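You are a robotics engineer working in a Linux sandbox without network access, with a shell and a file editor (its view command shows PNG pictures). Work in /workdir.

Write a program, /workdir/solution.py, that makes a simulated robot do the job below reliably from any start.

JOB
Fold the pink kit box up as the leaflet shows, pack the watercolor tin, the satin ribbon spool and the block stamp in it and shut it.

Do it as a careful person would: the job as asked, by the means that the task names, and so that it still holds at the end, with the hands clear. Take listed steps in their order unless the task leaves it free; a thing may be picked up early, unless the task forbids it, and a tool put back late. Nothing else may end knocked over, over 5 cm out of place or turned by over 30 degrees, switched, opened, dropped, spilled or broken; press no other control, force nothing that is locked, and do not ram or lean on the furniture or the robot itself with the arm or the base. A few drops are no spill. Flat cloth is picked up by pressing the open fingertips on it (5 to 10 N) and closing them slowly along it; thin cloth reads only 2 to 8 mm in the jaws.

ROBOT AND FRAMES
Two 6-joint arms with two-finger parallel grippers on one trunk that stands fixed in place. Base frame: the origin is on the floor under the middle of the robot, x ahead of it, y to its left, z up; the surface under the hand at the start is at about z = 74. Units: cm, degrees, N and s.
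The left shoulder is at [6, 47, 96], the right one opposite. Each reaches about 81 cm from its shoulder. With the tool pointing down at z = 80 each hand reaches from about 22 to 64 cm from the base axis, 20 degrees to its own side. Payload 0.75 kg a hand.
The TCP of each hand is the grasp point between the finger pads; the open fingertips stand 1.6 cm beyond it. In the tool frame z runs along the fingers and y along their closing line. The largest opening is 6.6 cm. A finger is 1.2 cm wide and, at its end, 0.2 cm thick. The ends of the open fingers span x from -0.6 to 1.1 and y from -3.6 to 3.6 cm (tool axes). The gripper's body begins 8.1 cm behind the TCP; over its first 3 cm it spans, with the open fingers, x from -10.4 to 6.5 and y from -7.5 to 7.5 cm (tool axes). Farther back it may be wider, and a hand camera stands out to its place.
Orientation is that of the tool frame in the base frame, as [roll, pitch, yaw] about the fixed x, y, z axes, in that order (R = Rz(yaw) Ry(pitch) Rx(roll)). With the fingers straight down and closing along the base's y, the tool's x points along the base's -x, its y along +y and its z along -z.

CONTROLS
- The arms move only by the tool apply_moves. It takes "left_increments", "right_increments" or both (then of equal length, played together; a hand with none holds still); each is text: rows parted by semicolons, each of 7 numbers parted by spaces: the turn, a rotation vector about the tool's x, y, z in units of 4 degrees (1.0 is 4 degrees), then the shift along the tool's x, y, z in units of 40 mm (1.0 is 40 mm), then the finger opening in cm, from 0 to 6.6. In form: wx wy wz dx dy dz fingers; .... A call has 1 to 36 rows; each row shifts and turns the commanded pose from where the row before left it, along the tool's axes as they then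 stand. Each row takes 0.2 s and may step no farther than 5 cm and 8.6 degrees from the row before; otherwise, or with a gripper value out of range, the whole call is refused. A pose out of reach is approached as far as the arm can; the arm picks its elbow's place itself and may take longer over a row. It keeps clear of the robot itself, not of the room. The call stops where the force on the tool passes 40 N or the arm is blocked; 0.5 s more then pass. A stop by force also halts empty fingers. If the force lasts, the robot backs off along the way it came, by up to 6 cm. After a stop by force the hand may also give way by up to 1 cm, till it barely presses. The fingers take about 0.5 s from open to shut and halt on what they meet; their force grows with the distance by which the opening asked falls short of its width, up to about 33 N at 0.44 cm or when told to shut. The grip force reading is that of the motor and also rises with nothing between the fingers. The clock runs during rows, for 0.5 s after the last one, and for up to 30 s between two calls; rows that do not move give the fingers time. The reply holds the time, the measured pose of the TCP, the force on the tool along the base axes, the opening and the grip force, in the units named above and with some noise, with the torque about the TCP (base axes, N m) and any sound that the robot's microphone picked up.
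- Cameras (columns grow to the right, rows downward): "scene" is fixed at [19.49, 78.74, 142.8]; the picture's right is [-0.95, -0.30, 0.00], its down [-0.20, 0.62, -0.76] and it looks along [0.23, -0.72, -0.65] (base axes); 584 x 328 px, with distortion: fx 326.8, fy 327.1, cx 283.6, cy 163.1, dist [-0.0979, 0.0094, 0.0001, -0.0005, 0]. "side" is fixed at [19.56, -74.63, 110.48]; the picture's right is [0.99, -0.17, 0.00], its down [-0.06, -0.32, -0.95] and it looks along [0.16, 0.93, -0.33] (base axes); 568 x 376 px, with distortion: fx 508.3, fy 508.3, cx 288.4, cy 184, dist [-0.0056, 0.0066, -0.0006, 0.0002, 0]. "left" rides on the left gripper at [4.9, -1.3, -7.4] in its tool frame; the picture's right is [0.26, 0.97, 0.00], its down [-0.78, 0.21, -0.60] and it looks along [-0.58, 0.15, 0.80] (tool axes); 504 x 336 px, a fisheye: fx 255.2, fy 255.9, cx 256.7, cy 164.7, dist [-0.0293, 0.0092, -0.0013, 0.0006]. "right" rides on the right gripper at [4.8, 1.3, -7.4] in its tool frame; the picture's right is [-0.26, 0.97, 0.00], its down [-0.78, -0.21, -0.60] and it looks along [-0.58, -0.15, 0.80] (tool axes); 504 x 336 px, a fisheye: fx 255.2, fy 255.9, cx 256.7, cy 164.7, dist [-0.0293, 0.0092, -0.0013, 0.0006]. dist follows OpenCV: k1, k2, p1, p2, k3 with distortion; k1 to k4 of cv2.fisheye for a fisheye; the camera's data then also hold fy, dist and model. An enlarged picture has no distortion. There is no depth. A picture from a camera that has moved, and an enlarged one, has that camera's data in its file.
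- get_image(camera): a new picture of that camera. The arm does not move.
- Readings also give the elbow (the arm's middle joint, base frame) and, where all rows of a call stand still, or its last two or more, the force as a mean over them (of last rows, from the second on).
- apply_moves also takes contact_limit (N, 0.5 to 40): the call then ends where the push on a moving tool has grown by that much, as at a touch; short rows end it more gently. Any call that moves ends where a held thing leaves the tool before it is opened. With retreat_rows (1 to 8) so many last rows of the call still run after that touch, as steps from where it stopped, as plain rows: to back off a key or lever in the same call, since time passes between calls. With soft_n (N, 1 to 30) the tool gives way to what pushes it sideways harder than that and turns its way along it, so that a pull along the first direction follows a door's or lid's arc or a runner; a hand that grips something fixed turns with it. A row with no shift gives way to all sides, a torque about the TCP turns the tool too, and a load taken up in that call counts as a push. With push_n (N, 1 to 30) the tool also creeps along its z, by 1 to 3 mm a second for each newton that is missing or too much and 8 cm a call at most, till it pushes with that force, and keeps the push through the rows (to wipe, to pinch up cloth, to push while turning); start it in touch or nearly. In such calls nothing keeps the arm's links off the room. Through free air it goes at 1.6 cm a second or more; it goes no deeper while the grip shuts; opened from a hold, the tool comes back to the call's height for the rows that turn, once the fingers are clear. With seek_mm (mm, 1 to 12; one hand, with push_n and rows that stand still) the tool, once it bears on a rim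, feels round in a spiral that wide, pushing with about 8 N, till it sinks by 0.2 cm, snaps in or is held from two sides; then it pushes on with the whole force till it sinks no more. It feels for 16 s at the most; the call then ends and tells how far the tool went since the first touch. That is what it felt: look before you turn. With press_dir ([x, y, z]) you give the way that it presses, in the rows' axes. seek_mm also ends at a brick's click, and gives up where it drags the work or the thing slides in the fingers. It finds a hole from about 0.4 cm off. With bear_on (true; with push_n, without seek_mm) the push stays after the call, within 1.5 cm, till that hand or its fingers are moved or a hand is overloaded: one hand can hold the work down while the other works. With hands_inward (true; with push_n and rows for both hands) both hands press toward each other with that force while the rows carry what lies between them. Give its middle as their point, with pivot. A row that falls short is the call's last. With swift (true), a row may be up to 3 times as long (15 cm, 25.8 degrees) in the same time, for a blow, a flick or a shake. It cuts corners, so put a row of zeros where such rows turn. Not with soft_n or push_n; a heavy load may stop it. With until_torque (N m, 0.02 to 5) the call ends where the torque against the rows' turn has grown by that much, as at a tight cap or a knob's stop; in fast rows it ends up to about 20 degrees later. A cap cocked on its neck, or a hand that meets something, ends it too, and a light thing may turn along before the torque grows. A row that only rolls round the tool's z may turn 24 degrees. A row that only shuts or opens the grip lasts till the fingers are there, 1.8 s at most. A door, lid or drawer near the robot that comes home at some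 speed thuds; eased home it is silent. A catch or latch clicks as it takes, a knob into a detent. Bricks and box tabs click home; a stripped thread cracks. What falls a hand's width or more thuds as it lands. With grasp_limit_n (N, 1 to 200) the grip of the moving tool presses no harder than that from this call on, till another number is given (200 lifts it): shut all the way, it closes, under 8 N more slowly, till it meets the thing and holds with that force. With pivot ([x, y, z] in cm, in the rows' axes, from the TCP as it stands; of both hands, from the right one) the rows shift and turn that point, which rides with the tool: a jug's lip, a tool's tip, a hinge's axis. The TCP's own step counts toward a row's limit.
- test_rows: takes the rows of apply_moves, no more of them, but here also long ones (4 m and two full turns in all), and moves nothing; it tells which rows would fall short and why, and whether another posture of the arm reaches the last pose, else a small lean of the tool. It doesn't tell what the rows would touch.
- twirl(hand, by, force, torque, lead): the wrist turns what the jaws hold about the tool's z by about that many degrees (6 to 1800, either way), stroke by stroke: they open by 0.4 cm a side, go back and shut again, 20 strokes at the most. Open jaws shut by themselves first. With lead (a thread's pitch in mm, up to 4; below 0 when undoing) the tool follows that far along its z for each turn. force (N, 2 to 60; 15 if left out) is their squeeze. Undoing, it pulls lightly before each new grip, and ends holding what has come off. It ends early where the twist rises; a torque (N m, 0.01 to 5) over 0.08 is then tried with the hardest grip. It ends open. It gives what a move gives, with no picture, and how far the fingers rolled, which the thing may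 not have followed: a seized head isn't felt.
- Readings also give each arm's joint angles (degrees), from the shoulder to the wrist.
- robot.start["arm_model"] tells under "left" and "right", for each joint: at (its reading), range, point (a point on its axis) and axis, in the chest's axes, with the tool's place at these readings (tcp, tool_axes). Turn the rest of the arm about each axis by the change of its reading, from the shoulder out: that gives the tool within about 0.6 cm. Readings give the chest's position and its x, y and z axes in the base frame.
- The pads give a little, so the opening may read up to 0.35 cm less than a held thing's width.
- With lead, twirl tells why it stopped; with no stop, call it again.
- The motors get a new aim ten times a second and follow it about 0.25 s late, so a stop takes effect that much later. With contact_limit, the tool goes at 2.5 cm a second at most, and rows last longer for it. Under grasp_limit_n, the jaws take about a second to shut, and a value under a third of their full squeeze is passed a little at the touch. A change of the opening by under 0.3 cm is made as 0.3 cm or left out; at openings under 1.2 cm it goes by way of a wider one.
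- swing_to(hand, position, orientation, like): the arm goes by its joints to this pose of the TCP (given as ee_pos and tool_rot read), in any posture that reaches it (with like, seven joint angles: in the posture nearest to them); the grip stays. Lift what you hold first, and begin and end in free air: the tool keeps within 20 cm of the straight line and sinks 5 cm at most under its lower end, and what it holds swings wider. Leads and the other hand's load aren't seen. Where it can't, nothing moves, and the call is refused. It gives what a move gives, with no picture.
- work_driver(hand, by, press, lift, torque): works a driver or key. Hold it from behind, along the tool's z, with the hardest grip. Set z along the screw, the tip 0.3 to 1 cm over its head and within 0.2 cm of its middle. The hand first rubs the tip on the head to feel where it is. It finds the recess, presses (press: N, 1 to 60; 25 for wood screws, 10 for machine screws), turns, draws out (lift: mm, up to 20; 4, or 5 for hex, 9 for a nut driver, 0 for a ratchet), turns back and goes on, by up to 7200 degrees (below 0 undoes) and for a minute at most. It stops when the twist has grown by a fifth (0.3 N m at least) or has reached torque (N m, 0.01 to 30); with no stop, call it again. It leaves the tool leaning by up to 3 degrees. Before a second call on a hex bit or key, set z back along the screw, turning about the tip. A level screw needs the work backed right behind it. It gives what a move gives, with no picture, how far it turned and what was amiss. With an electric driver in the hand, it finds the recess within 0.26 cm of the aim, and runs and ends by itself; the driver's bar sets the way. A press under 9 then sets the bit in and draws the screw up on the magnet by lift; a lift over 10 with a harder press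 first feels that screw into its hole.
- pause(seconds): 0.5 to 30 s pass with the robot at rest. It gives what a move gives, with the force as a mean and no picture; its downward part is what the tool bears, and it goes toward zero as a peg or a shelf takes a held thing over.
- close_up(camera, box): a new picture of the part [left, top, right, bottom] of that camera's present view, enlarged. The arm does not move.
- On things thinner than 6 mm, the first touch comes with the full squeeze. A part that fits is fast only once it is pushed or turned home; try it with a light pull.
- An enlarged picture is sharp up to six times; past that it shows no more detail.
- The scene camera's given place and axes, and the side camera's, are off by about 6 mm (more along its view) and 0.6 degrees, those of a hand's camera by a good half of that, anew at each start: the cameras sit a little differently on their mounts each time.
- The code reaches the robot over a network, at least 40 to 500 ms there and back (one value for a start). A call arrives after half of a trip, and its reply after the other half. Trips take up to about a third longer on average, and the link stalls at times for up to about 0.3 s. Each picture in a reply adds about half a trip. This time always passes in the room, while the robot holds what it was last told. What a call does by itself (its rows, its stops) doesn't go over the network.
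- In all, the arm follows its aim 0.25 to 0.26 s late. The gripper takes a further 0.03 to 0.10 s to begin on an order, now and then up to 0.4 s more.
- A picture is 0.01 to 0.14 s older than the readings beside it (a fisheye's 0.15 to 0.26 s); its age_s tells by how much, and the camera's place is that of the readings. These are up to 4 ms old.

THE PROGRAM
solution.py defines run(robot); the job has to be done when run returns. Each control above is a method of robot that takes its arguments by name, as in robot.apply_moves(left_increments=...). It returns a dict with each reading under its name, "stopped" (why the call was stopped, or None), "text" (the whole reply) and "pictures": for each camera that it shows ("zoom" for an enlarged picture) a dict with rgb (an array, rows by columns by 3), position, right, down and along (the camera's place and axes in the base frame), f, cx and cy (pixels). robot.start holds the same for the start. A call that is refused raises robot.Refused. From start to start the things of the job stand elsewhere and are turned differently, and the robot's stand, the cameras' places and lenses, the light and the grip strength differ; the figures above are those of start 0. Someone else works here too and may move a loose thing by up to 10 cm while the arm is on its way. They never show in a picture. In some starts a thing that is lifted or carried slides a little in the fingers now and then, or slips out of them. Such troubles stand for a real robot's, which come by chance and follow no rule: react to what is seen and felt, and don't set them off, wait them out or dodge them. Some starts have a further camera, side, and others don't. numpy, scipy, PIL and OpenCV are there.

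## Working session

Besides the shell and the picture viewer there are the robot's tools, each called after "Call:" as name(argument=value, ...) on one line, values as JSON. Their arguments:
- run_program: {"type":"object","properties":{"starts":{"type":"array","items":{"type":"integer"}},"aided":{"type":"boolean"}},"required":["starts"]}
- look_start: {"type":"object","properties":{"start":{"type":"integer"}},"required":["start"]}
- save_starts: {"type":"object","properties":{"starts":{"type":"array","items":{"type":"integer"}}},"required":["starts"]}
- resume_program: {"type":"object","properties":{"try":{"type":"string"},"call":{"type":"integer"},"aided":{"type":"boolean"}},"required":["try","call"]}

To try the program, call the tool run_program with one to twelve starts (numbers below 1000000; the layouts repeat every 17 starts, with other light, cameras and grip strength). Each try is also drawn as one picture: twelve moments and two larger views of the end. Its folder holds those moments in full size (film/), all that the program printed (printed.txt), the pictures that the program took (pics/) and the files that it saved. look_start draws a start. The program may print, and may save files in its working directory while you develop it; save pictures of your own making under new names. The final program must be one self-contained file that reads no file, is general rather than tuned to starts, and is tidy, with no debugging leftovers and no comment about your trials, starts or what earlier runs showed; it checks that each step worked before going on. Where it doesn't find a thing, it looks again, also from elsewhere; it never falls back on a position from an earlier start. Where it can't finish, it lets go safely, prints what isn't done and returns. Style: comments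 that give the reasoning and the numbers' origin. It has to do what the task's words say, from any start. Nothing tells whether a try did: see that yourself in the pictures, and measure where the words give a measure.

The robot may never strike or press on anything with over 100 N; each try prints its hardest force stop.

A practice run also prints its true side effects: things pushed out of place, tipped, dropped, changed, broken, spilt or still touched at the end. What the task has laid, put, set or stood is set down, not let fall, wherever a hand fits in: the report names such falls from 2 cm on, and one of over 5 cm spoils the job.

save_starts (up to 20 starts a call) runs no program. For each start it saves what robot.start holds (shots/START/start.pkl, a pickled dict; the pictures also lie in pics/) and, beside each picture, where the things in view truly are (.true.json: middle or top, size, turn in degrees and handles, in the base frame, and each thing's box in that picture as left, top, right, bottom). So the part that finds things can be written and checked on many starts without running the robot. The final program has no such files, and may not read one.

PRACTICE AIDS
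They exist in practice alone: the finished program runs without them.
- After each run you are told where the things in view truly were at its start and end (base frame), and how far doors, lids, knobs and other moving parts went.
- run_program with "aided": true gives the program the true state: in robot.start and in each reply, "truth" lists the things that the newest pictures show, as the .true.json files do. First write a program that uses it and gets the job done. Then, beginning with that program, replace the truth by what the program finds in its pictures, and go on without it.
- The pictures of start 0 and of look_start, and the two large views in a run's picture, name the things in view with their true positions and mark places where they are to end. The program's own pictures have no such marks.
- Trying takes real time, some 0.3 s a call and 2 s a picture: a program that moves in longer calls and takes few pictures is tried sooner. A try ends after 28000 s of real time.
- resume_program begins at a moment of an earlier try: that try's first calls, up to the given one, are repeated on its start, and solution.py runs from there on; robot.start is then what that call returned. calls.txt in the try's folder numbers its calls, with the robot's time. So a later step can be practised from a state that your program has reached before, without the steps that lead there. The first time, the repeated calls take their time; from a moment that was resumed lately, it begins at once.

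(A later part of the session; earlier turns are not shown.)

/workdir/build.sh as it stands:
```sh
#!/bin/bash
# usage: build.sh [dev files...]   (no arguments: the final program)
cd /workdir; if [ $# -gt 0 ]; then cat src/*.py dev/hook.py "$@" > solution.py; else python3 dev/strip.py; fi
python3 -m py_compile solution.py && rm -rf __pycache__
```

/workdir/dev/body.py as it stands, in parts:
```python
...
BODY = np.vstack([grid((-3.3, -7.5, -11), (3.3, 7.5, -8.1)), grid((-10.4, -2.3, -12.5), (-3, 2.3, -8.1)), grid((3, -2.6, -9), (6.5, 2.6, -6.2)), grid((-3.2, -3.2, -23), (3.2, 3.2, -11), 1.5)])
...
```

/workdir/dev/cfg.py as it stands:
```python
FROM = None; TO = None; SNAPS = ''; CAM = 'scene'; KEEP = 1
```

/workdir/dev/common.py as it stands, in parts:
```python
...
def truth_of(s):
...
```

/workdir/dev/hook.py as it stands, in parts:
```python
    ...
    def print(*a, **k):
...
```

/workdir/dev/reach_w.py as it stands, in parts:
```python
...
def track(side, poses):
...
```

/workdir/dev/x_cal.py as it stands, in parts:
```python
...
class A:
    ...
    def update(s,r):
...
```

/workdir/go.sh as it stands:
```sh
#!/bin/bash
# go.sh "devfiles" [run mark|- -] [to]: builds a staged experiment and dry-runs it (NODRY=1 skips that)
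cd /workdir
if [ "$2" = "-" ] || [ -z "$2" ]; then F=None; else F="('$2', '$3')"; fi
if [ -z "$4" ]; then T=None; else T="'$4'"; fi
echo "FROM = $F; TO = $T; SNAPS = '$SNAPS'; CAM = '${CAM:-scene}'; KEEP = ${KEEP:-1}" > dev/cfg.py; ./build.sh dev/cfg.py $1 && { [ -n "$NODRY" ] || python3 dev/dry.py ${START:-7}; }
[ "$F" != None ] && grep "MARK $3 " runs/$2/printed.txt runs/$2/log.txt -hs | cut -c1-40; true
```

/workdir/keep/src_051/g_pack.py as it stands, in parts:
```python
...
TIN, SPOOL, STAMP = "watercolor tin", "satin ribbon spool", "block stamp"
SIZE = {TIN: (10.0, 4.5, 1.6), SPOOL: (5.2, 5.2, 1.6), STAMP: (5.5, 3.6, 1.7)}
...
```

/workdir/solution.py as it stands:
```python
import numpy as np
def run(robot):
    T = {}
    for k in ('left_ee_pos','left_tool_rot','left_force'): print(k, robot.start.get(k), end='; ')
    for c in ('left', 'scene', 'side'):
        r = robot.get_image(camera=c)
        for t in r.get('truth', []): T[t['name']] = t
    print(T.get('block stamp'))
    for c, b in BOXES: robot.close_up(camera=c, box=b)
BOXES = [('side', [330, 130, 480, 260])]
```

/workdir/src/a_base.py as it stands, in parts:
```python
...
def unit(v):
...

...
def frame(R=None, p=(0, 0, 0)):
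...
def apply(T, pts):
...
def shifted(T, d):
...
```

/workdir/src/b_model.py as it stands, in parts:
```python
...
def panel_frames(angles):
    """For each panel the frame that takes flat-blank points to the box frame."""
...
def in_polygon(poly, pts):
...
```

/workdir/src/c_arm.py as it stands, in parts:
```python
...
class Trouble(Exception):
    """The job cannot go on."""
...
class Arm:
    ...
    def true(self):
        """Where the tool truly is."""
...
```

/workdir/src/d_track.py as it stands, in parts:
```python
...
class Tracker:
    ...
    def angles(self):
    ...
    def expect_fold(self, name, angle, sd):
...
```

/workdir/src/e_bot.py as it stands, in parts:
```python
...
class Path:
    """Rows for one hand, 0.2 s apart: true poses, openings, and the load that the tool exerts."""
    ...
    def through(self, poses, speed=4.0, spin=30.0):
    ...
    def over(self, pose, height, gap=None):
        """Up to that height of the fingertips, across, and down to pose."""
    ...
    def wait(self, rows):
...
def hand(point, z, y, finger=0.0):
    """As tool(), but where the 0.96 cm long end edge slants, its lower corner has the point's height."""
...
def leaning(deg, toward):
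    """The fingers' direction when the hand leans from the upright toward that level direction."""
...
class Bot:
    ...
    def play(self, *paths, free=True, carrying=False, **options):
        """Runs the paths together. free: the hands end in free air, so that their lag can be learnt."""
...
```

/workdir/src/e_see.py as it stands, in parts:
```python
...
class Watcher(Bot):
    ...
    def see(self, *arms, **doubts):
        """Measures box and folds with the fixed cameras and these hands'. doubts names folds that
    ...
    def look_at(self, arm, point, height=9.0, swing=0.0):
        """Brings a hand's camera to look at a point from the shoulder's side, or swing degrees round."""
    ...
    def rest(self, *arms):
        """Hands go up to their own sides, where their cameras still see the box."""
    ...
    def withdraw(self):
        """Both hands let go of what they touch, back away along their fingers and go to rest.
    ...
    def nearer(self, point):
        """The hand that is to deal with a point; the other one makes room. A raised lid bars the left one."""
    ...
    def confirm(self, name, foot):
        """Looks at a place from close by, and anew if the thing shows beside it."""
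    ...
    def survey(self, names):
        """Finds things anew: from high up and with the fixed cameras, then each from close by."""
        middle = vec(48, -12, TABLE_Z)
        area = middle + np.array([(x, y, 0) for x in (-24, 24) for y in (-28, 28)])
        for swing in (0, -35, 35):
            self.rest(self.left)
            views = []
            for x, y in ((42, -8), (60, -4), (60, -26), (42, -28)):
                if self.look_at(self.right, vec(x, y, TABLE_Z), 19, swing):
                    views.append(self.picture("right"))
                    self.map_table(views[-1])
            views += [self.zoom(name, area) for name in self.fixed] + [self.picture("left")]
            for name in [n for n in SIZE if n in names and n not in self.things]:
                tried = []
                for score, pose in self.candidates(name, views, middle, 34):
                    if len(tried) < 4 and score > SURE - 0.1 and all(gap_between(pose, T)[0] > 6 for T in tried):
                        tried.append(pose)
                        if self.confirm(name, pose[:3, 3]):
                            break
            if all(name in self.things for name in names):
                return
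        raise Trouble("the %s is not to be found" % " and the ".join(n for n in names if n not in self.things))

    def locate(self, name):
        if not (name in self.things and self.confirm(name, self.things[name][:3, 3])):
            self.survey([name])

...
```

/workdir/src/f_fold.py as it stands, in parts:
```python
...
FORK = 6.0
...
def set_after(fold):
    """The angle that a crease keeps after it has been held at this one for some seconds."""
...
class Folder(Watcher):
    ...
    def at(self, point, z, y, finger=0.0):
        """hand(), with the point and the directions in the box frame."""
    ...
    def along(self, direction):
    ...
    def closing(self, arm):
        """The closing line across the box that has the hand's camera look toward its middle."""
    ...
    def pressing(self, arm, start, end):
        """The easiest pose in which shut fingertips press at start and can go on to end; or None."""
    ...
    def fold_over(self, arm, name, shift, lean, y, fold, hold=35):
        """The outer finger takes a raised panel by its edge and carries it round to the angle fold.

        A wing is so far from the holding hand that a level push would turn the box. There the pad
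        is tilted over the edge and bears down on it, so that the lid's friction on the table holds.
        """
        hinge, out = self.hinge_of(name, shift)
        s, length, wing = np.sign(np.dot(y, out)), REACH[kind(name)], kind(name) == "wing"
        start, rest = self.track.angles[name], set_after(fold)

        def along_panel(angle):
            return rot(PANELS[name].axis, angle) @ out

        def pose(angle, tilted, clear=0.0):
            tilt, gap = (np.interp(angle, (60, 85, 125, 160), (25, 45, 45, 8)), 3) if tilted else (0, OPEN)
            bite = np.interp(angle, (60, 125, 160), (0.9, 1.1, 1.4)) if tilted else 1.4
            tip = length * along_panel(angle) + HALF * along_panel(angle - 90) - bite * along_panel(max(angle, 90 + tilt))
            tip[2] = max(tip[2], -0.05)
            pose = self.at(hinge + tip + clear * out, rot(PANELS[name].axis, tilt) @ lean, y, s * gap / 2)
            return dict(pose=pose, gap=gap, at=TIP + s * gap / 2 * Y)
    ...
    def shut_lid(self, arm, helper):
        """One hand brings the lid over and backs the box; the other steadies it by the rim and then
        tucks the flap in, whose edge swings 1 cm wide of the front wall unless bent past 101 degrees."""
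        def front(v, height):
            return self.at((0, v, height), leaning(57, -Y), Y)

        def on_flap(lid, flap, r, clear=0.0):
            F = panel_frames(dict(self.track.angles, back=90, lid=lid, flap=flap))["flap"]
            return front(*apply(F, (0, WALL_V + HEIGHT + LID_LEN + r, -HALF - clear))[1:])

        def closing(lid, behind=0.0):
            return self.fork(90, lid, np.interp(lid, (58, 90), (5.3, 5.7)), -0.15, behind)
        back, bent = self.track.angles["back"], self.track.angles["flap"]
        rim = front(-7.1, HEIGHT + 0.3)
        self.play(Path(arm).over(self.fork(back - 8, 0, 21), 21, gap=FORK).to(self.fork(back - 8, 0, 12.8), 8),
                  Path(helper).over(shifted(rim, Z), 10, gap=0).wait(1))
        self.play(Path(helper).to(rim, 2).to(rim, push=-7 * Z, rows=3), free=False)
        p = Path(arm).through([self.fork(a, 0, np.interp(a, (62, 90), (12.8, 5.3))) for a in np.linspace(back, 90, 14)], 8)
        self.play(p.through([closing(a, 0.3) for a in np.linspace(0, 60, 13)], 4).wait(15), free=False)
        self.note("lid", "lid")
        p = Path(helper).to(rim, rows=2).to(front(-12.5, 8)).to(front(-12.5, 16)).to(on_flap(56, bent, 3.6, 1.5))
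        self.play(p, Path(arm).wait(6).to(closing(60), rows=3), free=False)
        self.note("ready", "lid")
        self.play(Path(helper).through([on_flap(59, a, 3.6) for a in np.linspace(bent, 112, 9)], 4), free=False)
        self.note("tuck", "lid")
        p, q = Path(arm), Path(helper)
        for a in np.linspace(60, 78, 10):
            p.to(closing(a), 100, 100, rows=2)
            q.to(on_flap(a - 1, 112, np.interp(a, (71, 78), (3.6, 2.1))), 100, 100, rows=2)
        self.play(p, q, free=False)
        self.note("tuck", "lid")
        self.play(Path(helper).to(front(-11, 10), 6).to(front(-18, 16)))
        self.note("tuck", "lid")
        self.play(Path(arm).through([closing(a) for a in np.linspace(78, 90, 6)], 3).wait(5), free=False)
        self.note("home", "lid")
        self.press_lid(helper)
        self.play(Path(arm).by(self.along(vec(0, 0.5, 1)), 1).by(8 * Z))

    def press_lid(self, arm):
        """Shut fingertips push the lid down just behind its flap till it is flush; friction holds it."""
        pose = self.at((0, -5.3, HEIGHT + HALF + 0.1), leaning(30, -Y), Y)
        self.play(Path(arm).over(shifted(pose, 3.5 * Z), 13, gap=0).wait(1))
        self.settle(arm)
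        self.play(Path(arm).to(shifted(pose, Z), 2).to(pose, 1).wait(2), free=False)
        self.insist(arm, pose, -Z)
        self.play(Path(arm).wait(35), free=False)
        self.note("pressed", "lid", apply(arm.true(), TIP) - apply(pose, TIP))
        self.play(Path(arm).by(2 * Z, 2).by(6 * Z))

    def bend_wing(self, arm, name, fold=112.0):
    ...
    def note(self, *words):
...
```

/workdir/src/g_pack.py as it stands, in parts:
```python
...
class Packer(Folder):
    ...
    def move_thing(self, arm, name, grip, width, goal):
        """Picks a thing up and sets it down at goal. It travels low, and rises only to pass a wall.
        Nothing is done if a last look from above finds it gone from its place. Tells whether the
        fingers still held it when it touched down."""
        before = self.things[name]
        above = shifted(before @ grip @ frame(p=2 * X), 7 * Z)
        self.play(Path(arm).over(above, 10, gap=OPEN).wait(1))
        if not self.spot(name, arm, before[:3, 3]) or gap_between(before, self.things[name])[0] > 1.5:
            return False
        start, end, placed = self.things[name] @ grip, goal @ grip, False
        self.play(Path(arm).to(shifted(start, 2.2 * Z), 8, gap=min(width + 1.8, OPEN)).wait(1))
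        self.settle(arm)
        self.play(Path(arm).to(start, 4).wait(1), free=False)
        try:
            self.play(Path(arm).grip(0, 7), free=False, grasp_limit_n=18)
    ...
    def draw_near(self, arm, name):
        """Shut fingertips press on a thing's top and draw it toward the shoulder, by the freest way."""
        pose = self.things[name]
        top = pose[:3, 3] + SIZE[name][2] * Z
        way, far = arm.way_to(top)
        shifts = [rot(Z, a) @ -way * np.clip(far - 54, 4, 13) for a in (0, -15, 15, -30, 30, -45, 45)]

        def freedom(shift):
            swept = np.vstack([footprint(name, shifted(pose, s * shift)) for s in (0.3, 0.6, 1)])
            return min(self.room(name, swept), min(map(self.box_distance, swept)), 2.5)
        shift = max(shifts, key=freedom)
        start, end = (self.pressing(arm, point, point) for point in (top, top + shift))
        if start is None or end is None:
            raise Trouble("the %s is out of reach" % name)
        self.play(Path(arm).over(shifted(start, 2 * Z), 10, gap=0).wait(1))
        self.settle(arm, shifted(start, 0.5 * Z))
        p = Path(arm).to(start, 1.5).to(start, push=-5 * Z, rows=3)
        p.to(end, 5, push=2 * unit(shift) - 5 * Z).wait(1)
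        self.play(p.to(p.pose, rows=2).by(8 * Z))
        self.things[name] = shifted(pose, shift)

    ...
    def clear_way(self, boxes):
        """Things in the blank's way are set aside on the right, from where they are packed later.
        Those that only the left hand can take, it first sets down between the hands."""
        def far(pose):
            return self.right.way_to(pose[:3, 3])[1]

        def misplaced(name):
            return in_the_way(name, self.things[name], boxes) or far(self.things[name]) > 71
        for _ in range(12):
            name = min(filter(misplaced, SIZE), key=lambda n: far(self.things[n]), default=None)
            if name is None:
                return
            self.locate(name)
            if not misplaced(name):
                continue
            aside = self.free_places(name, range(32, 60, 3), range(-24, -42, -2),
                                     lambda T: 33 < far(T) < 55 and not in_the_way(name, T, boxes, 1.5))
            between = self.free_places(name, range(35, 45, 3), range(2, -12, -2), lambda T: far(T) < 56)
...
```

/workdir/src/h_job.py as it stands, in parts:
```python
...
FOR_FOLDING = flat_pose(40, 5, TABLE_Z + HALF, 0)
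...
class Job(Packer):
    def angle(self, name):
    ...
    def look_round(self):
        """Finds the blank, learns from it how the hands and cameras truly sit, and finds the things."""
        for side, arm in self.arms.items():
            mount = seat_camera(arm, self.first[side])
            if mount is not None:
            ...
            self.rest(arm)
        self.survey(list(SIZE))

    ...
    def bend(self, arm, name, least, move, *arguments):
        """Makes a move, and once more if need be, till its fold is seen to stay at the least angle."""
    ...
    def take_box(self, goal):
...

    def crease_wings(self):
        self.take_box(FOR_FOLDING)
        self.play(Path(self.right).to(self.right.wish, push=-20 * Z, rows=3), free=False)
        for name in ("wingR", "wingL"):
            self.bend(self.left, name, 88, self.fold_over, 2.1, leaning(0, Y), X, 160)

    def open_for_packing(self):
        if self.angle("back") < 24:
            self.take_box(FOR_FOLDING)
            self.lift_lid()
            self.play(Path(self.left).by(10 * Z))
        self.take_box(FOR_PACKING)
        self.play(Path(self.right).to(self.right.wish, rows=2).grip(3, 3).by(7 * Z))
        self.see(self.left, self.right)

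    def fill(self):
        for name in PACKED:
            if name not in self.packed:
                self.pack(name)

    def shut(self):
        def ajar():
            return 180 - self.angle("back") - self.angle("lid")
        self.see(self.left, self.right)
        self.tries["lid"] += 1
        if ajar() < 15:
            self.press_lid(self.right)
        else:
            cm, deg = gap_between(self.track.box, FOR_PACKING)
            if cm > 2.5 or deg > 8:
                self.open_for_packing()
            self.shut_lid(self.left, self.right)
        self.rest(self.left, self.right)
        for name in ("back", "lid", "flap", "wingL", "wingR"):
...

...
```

Call:
resume_program(try="092_start206", call=115, aided=true)

```text
start 206: the program ran to its end; ended at 191 s after 4 calls; force stops 0; side effects: none; picture: runs/096_start206/film.png
truly, at the start (base frame, cm): pink kit box middle [40.9, 20.8, 74.1], turned 12.0 degrees; watercolor tin middle [52.5, -16.2, 74.8], turned -168.0 degrees; pink kit box inside top [40.9, 21.0, 74.3], turned 12.0 degrees; satin ribbon spool middle [45.8, -6.5, 74.8], turned 116.0 degrees; block stamp middle [63.5, 11.0, 74.8], turned -95.0 degrees; pink kit box left side middle [29.3, 18.4, 74.1], turned to -0.0 degrees (shut 90.0, open 0.0); pink kit box back wall middle [38.8, 31.4, 74.1], turned to -0.0 degrees (shut 90.0, open 0.0); pink kit box left back ear middle [27.3, 28.5, 74.1], turned to 0.0 degrees (shut 90.0, open 0.0); pink kit box front wall middle [43.1, 10.2, 74.1], turned to -0.0 degrees (shut 90.0, open 0.0); pink kit box left front ear middle [31.4, 8.4, 74.1], turned to -0.0 degrees (shut 90.0, open 0.0); pink kit box wall top middle [43.8, 6.8, 74.1], turned to -0.0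 degrees (shut 90.0, open 0.0); pink kit box right side middle [52.5, 23.2, 74.1], turned to -0.0 degrees (shut 90.0, open 0.0); pink kit box right back ear middle [50.4, 33.2, 74.1], turned to 0.0 degrees (shut 90.0, open 0.0); pink kit box inner wall middle [44.5, 3.4, 74.1], turned to -0.0 degrees (shut 90.0, open 0.0); pink kit box right front ear middle [54.5, 13.1, 74.1], turned to -0.0 degrees (shut 90.0, open 0.0); pink kit box lid middle [36.7, 41.5, 74.1], turned to -0.0 degrees (shut 90.0, open 0.0)
truly, at the end (base frame, cm): pink kit box middle [40.9, 20.8, 74.1], turned 12.0 degrees; watercolor tin middle [46.8, -24.3, 74.8], turned -150.0 degrees; pink kit box inside top [40.9, 21.0, 74.3], turned 12.0 degrees; satin ribbon spool middle [49.8, -34.1, 74.8], turned 116.0 degrees; block stamp middle [62.3, 4.3, 74.8], turned -98.0 degrees; pink kit box right front ear middle [54.5, 13.1, 74.1], turned to -0.0 degrees (shut 90.0, open 0.0); pink kit box inner wall middle [44.5, 3.4, 74.1], turned to -0.0 degrees (shut 90.0, open 0.0); pink kit box wall top middle [43.8, 6.8, 74.1], turned to -0.0 degrees (shut 90.0, open 0.0); pink kit box front wall middle [43.1, 10.2, 74.1], turned to -0.0 degrees (shut 90.0, open 0.0); pink kit box right side middle [52.5, 23.2, 74.1], turned to -0.0 degrees (shut 90.0, open 0.0); box leaflet middle [83.9, 17.0, 87.3], turned -77.0 degrees; pink kit box left front ear middle [31.4, 8.4, 74.1], turned to -0.0 degrees (shut 90.0, open 0.0); pink kit box right back ear middle [50.4, 33.2, 74.1], turned to 0.0 degrees (shut 90.0, open 0.0); pink kit box left side middle [29.3, 18.4, 74.1], turned to -0.0 degrees (shut 90.0, open 0.0); pink kit box back wall middle [38.8, 31.4, 74.1], turned to -0.0 degrees (shut 90.0,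 open 0.0); pink kit box left back ear middle [27.3, 28.5, 74.1], turned to 0.0 degrees (shut 90.0, open 0.0)
truly, parts that move: pink kit box left side turns from 90 (shut) to 0 (open) degrees: -0 at the start, -0 to -0 on the way, -0 at the end; pink kit box back wall turns from 90 (shut) to 0 (open) degrees: -0 at the start, -0 to -0 on the way, -0 at the end; pink kit box left back ear turns from 90 (shut) to 0 (open) degrees: 0 at the start, 0 to 0 on the way, 0 at the end; pink kit box front wall turns from 90 (shut) to 0 (open) degrees: -0 at the start, -0 to -0 on the way, -0 at the end; pink kit box left front ear turns from 90 (shut) to 0 (open) degrees: -0 at the start, -0 to -0 on the way, -0 at the end; pink kit box wall top turns from 90 (shut) to 0 (open) degrees: -0 at the start, -0 to -0 on the way, -0 at the end; pink kit box right side turns from 90 (shut) to 0 (open) degrees: -0 at the start, -0 to -0 on the way, -0 at the end; pink kit box right back ear turns from 90 (shut) to 0 (open) degrees: 0 at the start, 0 to 0 on the way, 0 at the end
left_ee_pos [61.66, 4.36, 78.31]; left_tool_rot [179.2, 40.5, 141.3]; left_force [-7.1, 5.4, 3.0]; {'name': 'block stamp', 'centre': [62.3, 4.3, 74.8], 'size': [5.5, 3.6, 1.7], 'yaw': -98.0, 'tilt': 0, 'foot_top_z': [74.0, 75.7]}
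```

```bash
cd /workdir; ls -ld --time-style=+%H:%M runs/09[2-6]*/solution.py runs/09[2-6]*/film.png | awk '{print $6,$7}' | tr '\n' ' '; echo; grep -h "draw " runs/0[6-9]*/log.txt | cut -c1-120 | sort | uniq | head -20
cat > /tmp/wc.py <<'E'
import sys; sys.path.insert(0,'/workdir/dev')
import glob, numpy as np
from body import *
g={}; exec(''.join(open(f).read() for f in sorted(glob.glob('/workdir/src/*.py'))), g); globals().update(g)
name='wingL'; p=PANELS[name]; hinge=p.hinge+2.1*np.abs(p.axis); out=np.cross(Z,p.axis); s=np.sign(X@out); length=5.43
def ap(a): return rot(p.axis,a)@out
F=panel_frames(dict({h:0 for h in HINGES}, wingR=99))['wingR']
P=np.stack(np.meshgrid(np.linspace(8.3,13.6,12),np.linspace(15,27,25)),-1).reshape(-1,2); P=P[in_polygon(PANELS['wingR'].outline,P)]; W=apply(F,np.c_[P,0*P[:,0]])
for prof in (((60,85,125,160),(25,45,45,8)), ((60,85,105,125,160),(25,45,42,34,8)), ((60,85,100,160),(25,45,45,8))):
    o=[]
    for a in range(85,165,5):
        tilt=np.interp(a,*prof); bite=np.interp(a,(60,125,160),(.9,1.1,1.4))
        tip=length*ap(a)+HALF*ap(a-90)-bite*ap(max(a,90+tilt)); tip[2]=max(tip[2],-.05)
        T=hand(hinge+tip,rot(p.axis,tilt)@-Z,X,s*1.5); B=apply(T,BODY)
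        d=np.linalg.norm(B[:,None]-W,axis=2); i=np.unravel_index(d.argmin(),d.shape)[0]; o.append('%d:%.1f'%(a,d.min()))
    print(' '.join(o))
E
python3 /tmp/wc.py; python3 - <<'E'
import sys; sys.path.insert(0,'/workdir/dev')
from common import truth_of
import numpy as np
for s in range(17):
    t=truth_of(str(s)); print(s, [(n[-5:], int(np.hypot(t[n]['centre'][0]-6, t[n]['centre'][1]+47)), int(np.hypot(t[n]['centre'][0]-6, t[n]['centre'][1]-47)), int(np.hypot(*t[n]['centre'][:2]))) for n in ('watercolor tin','satin ribbon spool','block stamp')])
E
```

```text
00:00 runs/092_start204/film.png 03:51 runs/092_start204/solution.py 00:00 runs/092_start205/film.png 03:51 runs/092_start205/solution.py 00:00 runs/092_start206/film.png 03:51 runs/092_start206/solution.py 00:00 runs/092_start207/film.png 03:51 runs/092_start207/solution.py 00:00 runs/093_start204/film.png 04:35 runs/093_start204/solution.py 00:00 runs/093_start206/film.png 04:35 runs/093_start206/solution.py 00:00 runs/094_start204/film.png 05:16 runs/094_start204/solution.py 00:00 runs/095_start204/film.png 05:51 runs/095_start204/solution.py 00:00 runs/096_start206/film.png 06:20 runs/096_start206/solution.py 
   draw right r tin [ 61.88 -24.26] -> [ 56.01 -26.65] ([56.1, -26.3, 74.8], 171.0)
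   draw right r tin [ 62.19 -23.98] -> [ 55.97 -26.53] ([55.7, -26.3, 74.8], 171.0)
   draw right r tin [ 66.83 -13.6 ] -> [ 55.44 -19.85] ([55.3, -20.2, 74.8], -52.0)
   draw right spool [ 63.74 -24.59] -> [ 57.33 -29.28] ([57.9, -28.8, 74.8], -66.0)
85:2.5 90:2.3 95:2.0 100:1.5 105:1.1 110:0.7 115:0.4 120:0.5 125:0.3 130:0.3 135:0.7 140:1.6 145:2.4 150:3.2 155:4.0 160:4.8
85:2.5 90:2.5 95:2.2 100:1.9 105:1.7 110:1.6 115:1.4 120:1.3 125:1.4 130:1.9 135:2.5 140:3.0 145:3.4 150:3.9 155:4.4 160:4.8
85:2.5 90:2.3 95:2.0 100:1.5 105:1.7 110:1.7 115:1.8 120:2.0 125:2.4 130:2.8 135:3.2 140:3.5 145:3.9 150:4.2 155:4.5 160:4.8
0 [('r tin', 39, 67, 34), ('spool', 58, 72, 51), ('stamp', 51, 85, 57)]
1 [('r tin', 38, 73, 40), ('spool', 55, 89, 63), ('stamp', 47, 77, 48)]
2 [('r tin', 55, 78, 54), ('spool', 56, 66, 46), ('stamp', 81, 67, 64)]
3 [('r tin', 50, 64, 39), ('spool', 63, 76, 58), ('stamp', 32, 80, 43)]
4 [('r tin', 34, 80, 45), ('spool', 49, 68, 42), ('stamp', 58, 86, 62)]
5 [('r tin', 40, 76, 44), ('spool', 59, 75, 54), ('stamp', 55, 85, 60)]
6 [('r tin', 41, 71, 39), ('spool', 54, 75, 51), ('stamp', 48, 81, 52)]
7 [('r tin', 60, 90, 66), ('spool', 42, 78, 47), ('stamp', 35, 85, 50)]
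8 [('r tin', 51, 95, 65), ('spool', 59, 85, 61), ('stamp', 43, 76, 46)]
9 [('r tin', 36, 79, 44), ('spool', 53, 80, 55), ('stamp', 45, 91, 59)]
10 [('r tin', 52, 86, 59), ('spool', 63, 77, 58), ('stamp', 41, 75, 43)]
11 [('r tin', 45, 70, 41), ('spool', 62, 91, 68), ('stamp', 54, 83, 57)]
12 [('r tin', 33, 78, 42), ('spool', 45, 89, 57), ('stamp', 55, 85, 60)]
13 [('r tin', 67, 56, 46), ('spool', 52, 64, 40), ('stamp', 83, 67, 65)]
14 [('r tin', 60, 69, 50), ('spool', 57, 85, 61), ('stamp', 44, 78, 47)]
15 [('r tin', 36, 85, 50), ('spool', 38, 72, 38), ('stamp', 56, 87, 62)]
16 [('r tin', 69, 86, 68), ('spool', 60, 93, 68), ('stamp', 52, 82, 55)]
```

```bash
cd /workdir; python3 - <<'E'
import re
def sub(f, a, b):
    s = open(f).read(); assert s.count(a) == 1, (f, a, s.count(a)); open(f, 'w').write(s.replace(a, b))
F = 'src/f_fold.py'
sub(F, '''        is tilted over the edge and bears down on it, so that the lid's friction on the table holds.
        """''', '''        is tilted over the edge and bears down on it, so that the lid's friction on the table holds.
        Once the other wing stands, the hand comes upright sooner, or its rail would push that back.
        """''')
sub(F, '''        start, rest = self.track.angles[name], set_after(fold)

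        def along_panel''', '''        start, rest = self.track.angles[name], set_after(fold)
        rises = 100 if self.track.angles["wingL" if name == "wingR" else "wingR"] > 75 else 125

        def along_panel''')
sub(F, "(60, 85, 125, 160), (25, 45, 45, 8)", "(60, 85, rises, 160), (25, 45, 45, 8)")
sub(F, '''        tucks the flap in, whose edge swings 1 cm wide of the front wall unless bent past 101 degrees."""''',
 '''        tucks the flap in, whose edge swings 1 cm wide of the front wall unless bent past 101 degrees.
        Tells whether the wings have gone in: one that lands on its wall stops the lid 2 cm short."""''')
sub(F, '''        self.note("lid", "lid")
''', '''        self.note("lid", "lid", np.linalg.norm(apply(arm.true(), TIP - FORK / 2 * Y) - apply(arm.wish, TIP - FORK / 2 * Y)))
        if np.linalg.norm(apply(arm.true(), TIP - FORK / 2 * Y) - apply(arm.wish, TIP - FORK / 2 * Y)) > 1.4:
            return False
''')
sub(F, '''        self.play(Path(arm).by(self.along(vec(0, 0.5, 1)), 1).by(8 * Z))
''', '''        self.play(Path(arm).by(self.along(vec(0, 0.5, 1)), 1).by(8 * Z))
        return True

    def lower_back(self, arm):
        """Shut fingertips push the back wall down onto the table, where it stays."""
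        def pose(back, clear=0.0):
            F = panel_frames(dict(self.track.angles, back=back))["back"]
            return self.at(apply(F, (0, WALL_V + 4.5, HALF + clear)), leaning(28, -Y), self.closing(arm))
        back = self.track.angles["back"]
        p = Path(arm).over(shifted(pose(back, 2), self.along(-4 * Y)), 13, gap=0).through([pose(back, 2)])
        self.play(p.through([pose(a) for a in np.linspace(back, 0, 8)]).wait(10).by(9 * Z))
        self.track.expect_fold("back", 2, 2)
''')
G = 'src/g_pack.py'
sub(G, '''        above = shifted(before @ grip @ frame(p=2 * X), 7 * Z)
        self.play(Path(arm).over(above, 10, gap=OPEN).wait(1))''', '''        self.play(Path(arm).over(before @ grip @ frame(p=(2, 0, -7)), 10, gap=OPEN).wait(1))''')
sub(G, '''toward the shoulder, by the freest way."""''', '''toward the shoulder, by the freest way.
        They press behind its middle, as far as they reach, lest friction tip it over its leading edge."""''')
sub(G, '''        start, end = (self.pressing(arm, point, point) for point in (top, top + shift))
        if start is None or end is None:
            raise''', '''        for behind in (1.3, 0.8, 0.3, -0.3):
            start, end = (self.pressing(arm, *[point - behind * unit(shift)] * 2) for point in (top, top + shift))
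            if start is not None and end is not None:
                break
        else:
            raise''')
sub(G, '''        for _ in range(12):
            name = min(''', '''        self.survey(SIZE)
        for _ in range(12):
            name = min(''')
E_ = 'src/e_see.py'
sub(E_, '''        """Finds things anew: from high up and with the fixed cameras, then each from close by."""''',
 '''        """Finds those things whose place is unknown: from high up and with the fixed cameras, then each from close by."""
        def missing():
            return [name for name in names if name not in self.things]''')
sub(E_, '''        for swing in (0, -35, 35):
            self.rest(self.left)''', '''        for swing in (0, -35, 35):
            if not missing():
                break
            self.rest(self.left)''')
sub(E_, "for name in [n for n in SIZE if n in names and n not in self.things]:", "for name in missing():")
sub(E_, '''            if all(name in self.things for name in names):
                return
        raise Trouble("the %s is not to be found" % " and the ".join(n for n in names if n not in self.things))''',
'''        if missing():
            raise Trouble("the %s is not to be found" % " and the ".join(missing()))''')
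sub(E_, '''        if not (name in self.things and self.confirm(name, self.things[name][:3, 3])):
            self.survey([name])''', '''        if name in self.things:
            self.confirm(name, self.things[name][:3, 3])
        self.survey([name])''')
H = 'src/h_job.py'
sub(H, "self.survey(list(SIZE))", "self.survey(SIZE)")
sub(H, '''    def crease_wings(self):
        self.take_box(FOR_FOLDING)
        self.play(Path(self.right).to(self.right.wish, push=-20 * Z, rows=3), free=False)
        for name in ("wingR", "wingL"):
            self.bend(self.left, name, 88, self.fold_over, 2.1, leaning(0, Y), X, 160)
''', '''    def crease_wings(self):
        """A wing under 89 degrees would land on its side wall when the lid shuts, so both are measured
        from between them. The arm gives more when it pushes the near one than when it pulls the far one."""
        folds = {"wingR": 159, "wingL": 163}
        self.take_box(FOR_FOLDING)
        self.play(Path(self.right).to(self.right.wish, push=-20 * Z, rows=3), free=False)
        for name, fold in folds.items():
            self.bend(self.left, name, 85, self.fold_over, 2.1, leaning(0, Y), X, fold)
        for name in folds:
            self.track.expect_fold(name, self.angle(name), 4)
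        self.look_at(self.left, apply(self.track.box, (0, 21, 0)), 12, -55)
        self.see(self.left)
        self.note("measured", "wings", self.angle("wingR"), self.angle("wingL"))
        for name, fold in folds.items():
            if self.angle(name) < 90:
                self.fold_over(self.left, name, 2.1, leaning(0, Y), X, fold + 3)
                self.see(self.left)

    def crease_wings_anew(self):
        """The lid goes back onto the table for it."""
        self.withdraw()
        self.see(self.left, self.right, back=(22, 78), lid=(0, 42))
        self.lower_back(self.right)
        self.rest(self.right)
        self.see(self.left, self.right, back=(0, 42), lid=(0, 28))
        self.take_box(FOR_FOLDING)
        self.play(Path(self.left).over(self.at((0, 19, 6), -Z, X), 14, gap=0).by(-5.8 * Z, 4).wait(10).by(10 * Z))
        self.track.expect_fold("lid", 0, 2)
        for name in ("wingL", "wingR"):
            self.track.expect_fold(name, 82, 3)
        self.crease_wings()
''')
sub(H, '''            if cm > 2.5 or deg > 8:
                self.open_for_packing()
            self.shut_lid(self.left, self.right)
''', '''            if cm > 2.5 or deg > 8 or self.angle("back") < 24:
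                self.open_for_packing()
            if not self.shut_lid(self.left, self.right):
                self.crease_wings_anew()
                raise Trouble("a wing has landed on its side wall")
''')
E
cat > dev/z3.py <<'E'
# faults and experiments by start number
START = int(_os.getcwd().split('start')[-1]) if 'start' in _os.getcwd() else -1
_Dev = Dev
class Dev(_Dev):
    def __init__(self, robot):
        if START in NOSIDE: robot.start['pictures'].pop('side', None)
        super().__init__(robot)
    def crease_wings(self):
        if START in WEAK and not self.tries['weak']:
            self.tries['weak'] = 1
            self.take_box(FOR_FOLDING); self.play(Path(self.right).to(self.right.wish, push=-20 * Z, rows=3), free=False)
            for name, fold in zip(('wingR', 'wingL'), WEAK[START]): self.bend(self.left, name, 70, self.fold_over, 2.1, leaning(0, Y), X, fold)
        else: super().crease_wings()
    def make_ready(self):
        if START in DRAW and not self.tries['draw']:
            self.tries['draw'] = 1
            self.locate(STAMP); self.draw_near(self.nearer(self.things[STAMP][:3, 3]), STAMP); self.locate(STAMP); print('   drawn', TRUTH[STAMP])
        super().make_ready()
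E
cat > /tmp/f.py <<'E'
NOSIDE = (208, 209); WEAK = {210: (140, 163), 211: (159, 143)}; DRAW = (223, 217, 212)
E
cp /tmp/f.py dev/faults.py; START=7 ./go.sh "dev/z1.py dev/faults.py dev/z3.py" - - 2>&1 | cut -c1-170
```

```text
  !! pinch:1950/pinch_up:1348 step -23.1 left row 13/26 q [ 46.  39.  98. -69.  20.  16.]
  !! pinch:1950/pinch_up:1351 step -27.2 left row 6/12 q [ 44.  35.  94. -32.  25. -21.]
  !! bend:1935/fold_ear:1419 hands 3.0 row 57/78
  !! bend:1935/fold_over:1382 step -27.0 left row 21/40 q [ 31.  28. 116. -74.  20.  12.]
dry ok: 172 moves, 703 s
```

```bash
cd /workdir; cat > /tmp/d.py <<'E'
_D2 = Dev
class Dev(_D2):
    def withdraw(self): Job.withdraw(self)
    def shut(self):
        self.crease_wings_anew(); self.open_for_packing(); super().shut()
E
SKIP=none START=7 ./go.sh "dev/z1.py /tmp/d.py" - - 2>&1 | grep -vE "fold_ear|pinch|roll_in|break_rim|raise_front" | cut -c1-150 | tail -22; NODRY=1 SNAPS='' ./go.sh "dev/z1.py dev/faults.py dev/z3.py" - -
```

```text
  !! front_wall:2006/work_tabs:1515 box 0.1 inner right row 5/10 q [52. 57. 51. -1. 71. 53.]
  !! front_wall:2006/work_tabs:1521 box 0.2 inner right row 11/13 q [52. 58. 52. -1. 70. 53.]
  !! front_wall:2006/work_tabs:1515 box 0.1 inner right row 0/10 q [52. 58. 51. -1. 70. 53.]
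  !! front_wall:2006/work_tabs:1521 box 0.2 inner right row 11/13 q [52. 58. 52. -1. 70. 53.]
  !! press_rim:2296/press_rim:1529 box 0.0 inner right row 0/14 q [52. 58. 52. -1. 70. 53.]
  !! bend:1935/bend_wing:1652 box 0.6 flap left row 58/70 q [ 17.   8. 130.  56.  52.  84.]
  !! bend:1935/bend_wing:1654 box 0.7 flap left row 0/18 q [ 16.   9. 128.  55.  54.  88.]
  !! bend:1935/bend_wing:1652 box 0.6 flap left row 56/68 q [ 12.  23. 104.  52.  52.  54.]
  !! bend:1935/bend_wing:1654 box 0.7 flap left row 0/18 q [ 12.  22. 106.  54.  51.  49.]
  !! <lambda>:2042/bend_flap:1665 box 0.0 flap left row 47/80 q [ 23.  24. 113.  -4.  47.  28.]
  !! <lambda>:2042/bend_flap:1669 box 0.1 flap left row 0/19 q [ 27.  26. 110. -12.  52.  36.]
  !! bend:1935/fold_over:1382 step -27.0 left row 21/40 q [ 31.  28. 116. -74.  20.  12.]
  !! bend:1935/fold_over:1382 step -24.1 left row 7/24 q [ 33.  20. 121. -85.  24.  22.]
  !! shut:2101/shut_lid:1598 box 0.1 flap left row 12/45 q [ 27.  27. 113.  90.  54. -42.]
dry ok: 201 moves, 821 s
```

Call:
run_program(starts=[208,209,210,211,212,213,214,215,216,217,220,223], aided=true)

```text
start 208: the program ran to its end; ended at 907 s after 361 calls; force stops 0; side effects: none; picture: runs/097_start208/film.png
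truly, at the start (base frame, cm): pink kit box middle [40.0, 17.1, 74.1], turned -1.0 degrees; watercolor tin middle [35.5, -28.4, 74.8], turned -122.0 degrees; pink kit box inside top [40.0, 17.3, 74.3], turned -1.0 degrees; satin ribbon spool middle [40.8, -12.3, 74.8], turned 35.0 degrees; block stamp middle [59.0, -21.4, 74.8], turned 18.0 degrees; pink kit box left front ear middle [28.0, 7.1, 74.1], turned to -0.0 degrees (shut 90.0, open 0.0); pink kit box front wall middle [39.8, 6.3, 74.1], turned to -0.0 degrees (shut 90.0, open 0.0); pink kit box left side middle [28.2, 17.3, 74.1], turned to -0.0 degrees (shut 90.0, open 0.0); pink kit box wall top middle [39.7, 2.8, 74.1], turned to -0.0 degrees (shut 90.0, open 0.0); pink kit box inner wall middle [39.7, -0.6, 74.1], turned to -0.0 degrees (shut 90.0, open 0.0); pink kit box left back ear middle [28.4, 27.6, 74.1], turned to 0.0 degrees (shut 90.0, open 0.0); pink kit box right front ear middle [51.6, 6.6, 74.1], turned to -0.0 degrees (shut 90.0, open 0.0); pink kit box back wall middle [40.2, 27.9, 74.1], turned to -0.0 degrees (shut 90.0, open 0.0); pink kit box right side middle [51.8, 16.9, 74.1], turned to -0.0 degrees (shut 90.0, open 0.0); pink kit box right back ear middle [52.0, 27.2, 74.1], turned to 0.0 degrees (shut 90.0, open 0.0); pink kit box left lid wing middle [29.8, 38.8, 74.1], turned to 0.0 degrees (shut 90.0, open 0.0)
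truly, at the end (base frame, cm): pink kit box middle [39.1, -3.4, 74.1], turned 2.0 degrees; watercolor tin middle [36.3, -3.2, 75.1], turned -88.0 degrees; pink kit box inside top [39.1, -3.2, 74.3], turned 2.0 degrees; satin ribbon spool middle [41.8, 0.1, 75.1], turned 105.0 degrees; block stamp middle [42.5, -5.8, 75.1], turned 93.0 degrees; pink kit box wall top middle [39.4, -10.7, 80.4], turned to 91.2 degrees (shut 90.0, open 0.0); pink kit box left front ear middle [33.8, -10.9, 77.2], turned to 89.6 degrees (shut 90.0, open 0.0); pink kit box front wall middle [39.4, -11.0, 77.3], turned to 89.6 degrees (shut 90.0, open 0.0); pink kit box inner wall middle [39.4, -10.3, 77.3], turned to 88.1 degrees (shut 90.0, open 0.0); pink kit box lid flap middle [39.4, -9.9, 77.5], turned to 86.8 degrees (shut 90.0, open 0.0); pink kit box right front ear middle [45.0, -10.5, 77.2], turned to 89.6 degrees (shut 90.0, open 0.0); pink kit box lid middle [39.1, -2.7, 80.3], turned to 93.1 degrees (shut 90.0, open 0.0); pink kit box left lid wing middle [31.1, -3.3, 77.9], turned to 95.9 degrees (shut 90.0, open 0.0); pink kit box left side middle [30.5, -3.7, 77.3], turned to 91.2 degrees (shut 90.0, open 0.0); pink kit box right lid wing middle [47.0, -2.7, 77.9], turned to 96.9 degrees (shut 90.0, open 0.0); pink kit box right side middle [47.7, -3.0, 77.3], turned to 91.0 degrees (shut 90.0, open 0.0)
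truly, parts that move: pink kit box left front ear turns from 90 (shut) to 0 (open) degrees: -0 at the start, -74.2 to 153.8 on the way, 89.6 at the end; pink kit box front wall turns from 90 (shut) to 0 (open) degrees: -0 at the start, -0.1 to 90.4 on the way, 89.6 at the end; pink kit box left side turns from 90 (shut) to 0 (open) degrees: -0 at the start, -0 to 159.9 on the way, 91.2 at the end; pink kit box wall top turns from 90 (shut) to 0 (open) degrees: -0 at the start, -0 to 97.2 on the way, 91.2 at the end; pink kit box inner wall turns from 90 (shut) to 0 (open) degrees: -0 at the start, -0 to 110.8 on the way, 88.1 at the end; pink kit box left back ear turns from 90 (shut) to 0 (open) degrees: 0 at the start, -73.1 to 152.7 on the way, 89.5 at the end; pink kit box right front ear turns from 90 (shut) to 0 (open) degrees: -0 at the start, -77 to 153.8 on the way, 89.6 at the end; pink kit box back wall turns from 90 (shut) to 0 (open) degrees: -0 at the start, -1.9 to 90.4 on the way, 88.1 at the end

start 209: the program ran to its end; ended at 994 s after 374 calls; force stops 0; side effects: none; picture: runs/097_start209/film.png
truly, at the start (base frame, cm): pink kit box middle [38.0, 11.0, 74.1], turned 1.0 degrees; watercolor tin middle [38.4, -21.9, 74.8], turned 172.0 degrees; pink kit box inside top [38.0, 11.2, 74.3], turned 1.0 degrees; satin ribbon spool middle [53.6, -11.0, 74.8], turned -19.0 degrees; block stamp middle [56.0, -22.8, 74.8], turned -151.0 degrees; pink kit box inner wall middle [38.3, -6.8, 74.1], turned to -0.0 degrees (shut 90.0, open 0.0); pink kit box left side middle [26.2, 10.8, 74.1], turned to -0.0 degrees (shut 90.0, open 0.0); pink kit box wall top middle [38.3, -3.3, 74.1], turned to -0.0 degrees (shut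 90.0, open 0.0); pink kit box left back ear middle [26.0, 21.0, 74.1], turned to 0.0 degrees (shut 90.0, open 0.0); pink kit box back wall middle [37.8, 21.8, 74.1], turned to -0.0 degrees (shut 90.0, open 0.0); pink kit box front wall middle [38.2, 0.2, 74.1], turned to -0.0 degrees (shut 90.0, open 0.0); pink kit box left front ear middle [26.4, 0.5, 74.1], turned to -0.0 degrees (shut 90.0, open 0.0); pink kit box right front ear middle [50.0, 1.0, 74.1], turned to -0.0 degrees (shut 90.0, open 0.0); pink kit box right side middle [49.8, 11.2, 74.1], turned to -0.0 degrees (shut 90.0, open 0.0); pink kit box left lid wing middle [27.0, 32.3, 74.1], turned to 0.0 degrees (shut 90.0, open 0.0); pink kit box right back ear middle [49.6, 21.5, 74.1], turned to 0.0 degrees (shut 90.0, open 0.0)
truly, at the end (base frame, cm): pink kit box middle [39.7, -3.4, 74.1], turned 2.0 degrees; watercolor tin middle [37.3, -3.3, 75.1], turned -88.0 degrees; pink kit box inside top [39.6, -3.2, 74.3], turned 2.0 degrees; satin ribbon spool middle [42.4, 0.1, 75.1], turned 52.0 degrees; block stamp middle [43.0, -6.2, 75.1], turned -89.0 degrees; pink kit box wall top middle [39.9, -10.8, 80.4], turned to 91.2 degrees (shut 90.0, open 0.0); pink kit box left front ear middle [34.3, -11.0, 77.3], turned to 89.6 degrees (shut 90.0, open 0.0); pink kit box front wall middle [39.9, -11.1, 77.3], turned to 89.6 degrees (shut 90.0, open 0.0); pink kit box lid flap middle [39.9, -9.9, 77.7], turned to 87.6 degrees (shut 90.0, open 0.0); pink kit box inner wall middle [39.9, -10.4, 77.3], turned to 88.2 degrees (shut 90.0, open 0.0); pink kit box right front ear middle [45.6, -10.5, 77.3], turned to 89.6 degrees (shut 90.0, open 0.0); pink kit box lid middle [39.6, -2.7, 80.4], turned to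 92.3 degrees (shut 90.0, open 0.0); pink kit box left lid wing middle [31.6, -3.3, 78.0], turned to 94.2 degrees (shut 90.0, open 0.0); pink kit box left side middle [31.0, -3.7, 77.3], turned to 90.6 degrees (shut 90.0, open 0.0); pink kit box right lid wing middle [47.6, -2.8, 78.0], turned to 94.7 degrees (shut 90.0, open 0.0); pink kit box right side middle [48.3, -3.1, 77.3], turned to 90.8 degrees (shut 90.0, open 0.0)
truly, parts that move: pink kit box inner wall turns from 90 (shut) to 0 (open) degrees: -0 at the start, -0 to 109.4 on the way, 88.2 at the end; pink kit box left side turns from 90 (shut) to 0 (open) degrees: -0 at the start, -0 to 160.1 on the way, 90.6 at the end; pink kit box wall top turns from 90 (shut) to 0 (open) degrees: -0 at the start, -0 to 97.3 on the way, 91.2 at the end; pink kit box left back ear turns from 90 (shut) to 0 (open) degrees: 0 at the start, -74.9 to 149.4 on the way, 89.5 at the end; pink kit box back wall turns from 90 (shut) to 0 (open) degrees: -0 at the start, -1.9 to 90.4 on the way, 88 at the end; pink kit box front wall turns from 90 (shut) to 0 (open) degrees: -0 at the start, -0.1 to 90.4 on the way, 89.6 at the end; pink kit box left front ear turns from 90 (shut) to 0 (open) degrees: -0 at the start, -75 to 156.3 on the way, 89.6 at the end; pink kit box right front ear turns from 90 (shut) to 0 (open) degrees: -0 at the start, -75.7 to 154.1 on the way, 89.6 at the end

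start 210: the program ran to its end; ended at 1209 s after 601 calls; force stops 0; side effects: none; picture: runs/097_start210/film.png
truly, at the start (base frame, cm): pink kit box middle [44.5, 13.3, 74.1], turned 38.0 degrees; watercolor tin middle [35.5, -18.0, 74.8], turned 17.0 degrees; pink kit box inside top [44.4, 13.4, 74.3], turned 38.0 degrees; satin ribbon spool middle [49.9, -14.1, 74.8], turned -163.0 degrees; block stamp middle [47.7, -23.1, 74.8], turned 162.0 degrees; pink kit box left side middle [35.2, 6.0, 74.1], turned to -0.0 degrees (shut 90.0, open 0.0); pink kit box left back ear middle [28.9, 14.1, 74.1], turned to 0.0 degrees (shut 90.0, open 0.0); pink kit box left front ear middle [41.5, -2.1, 74.1], turned to -0.0 degrees (shut 90.0, open 0.0); pink kit box back wall middle [37.8, 21.8, 74.1], turned to -0.0 degrees (shut 90.0, open 0.0); pink kit box front wall middle [51.1, 4.8, 74.1], turned to -0.0 degrees (shut 90.0, open 0.0); pink kit box left lid wing middle [22.9, 23.7, 74.1], turned to 0.0 degrees (shut 90.0, open 0.0); pink kit box wall top middle [53.3, 2.0, 74.1], turned to -0.0 degrees (shut 90.0, open 0.0); pink kit box inner wall middle [55.4, -0.7, 74.1], turned to -0.0 degrees (shut 90.0, open 0.0); pink kit box lid middle [31.5, 29.9, 74.1], turned to -0.0 degrees (shut 90.0, open 0.0); pink kit box right side middle [53.8, 20.6, 74.1], turned to -0.0 degrees (shut 90.0, open 0.0); pink kit box right back ear middle [47.5, 28.6, 74.1], turned to 0.0 degrees (shut 90.0, open 0.0)
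truly, at the end (base frame, cm): pink kit box middle [39.0, -3.5, 74.1], turned 0.0 degrees; watercolor tin middle [36.4, -3.0, 75.1], turned 90.0 degrees; satin ribbon spool middle [42.0, -0.2, 75.1], turned -94.0 degrees; pink kit box wall top middle [39.0, -10.9, 80.4], turned to 91.6 degrees (shut 90.0, open 0.0); pink kit box front wall middle [39.0, -11.2, 77.3], turned to 89.6 degrees (shut 90.0, open 0.0); pink kit box inner wall middle [39.0, -10.5, 77.3], turned to 87.8 degrees (shut 90.0, open 0.0); pink kit box lid flap middle [39.0, -10.1, 77.6], turned to 87.4 degrees (shut 90.0, open 0.0); pink kit box lid middle [39.0, -2.8, 80.4], turned to 92.5 degrees (shut 90.0, open 0.0); pink kit box left lid wing middle [31.1, -3.1, 78.0], turned to 96.0 degrees (shut 90.0, open 0.0); pink kit box left side middle [30.4, -3.5, 77.3], turned to 90.9 degrees (shut 90.0, open 0.0); pink kit box right lid wing middle [46.9, -3.2, 78.0], turned to 97.3 degrees (shut 90.0, open 0.0); pink kit box right side middle [47.6, -3.6, 77.3], turned to 90.8 degrees (shut 90.0, open 0.0); pink kit box left back ear middle [33.4, 3.8, 77.3], turned to 89.5 degrees (shut 90.0, open 0.0); pink kit box back wall middle [39.1, 4.2, 77.3], turned to 88.0 degrees (shut 90.0, open 0.0); pink kit box right back ear middle [44.7, 3.8, 77.3], turned to 89.5 degrees (shut 90.0, open 0.0)
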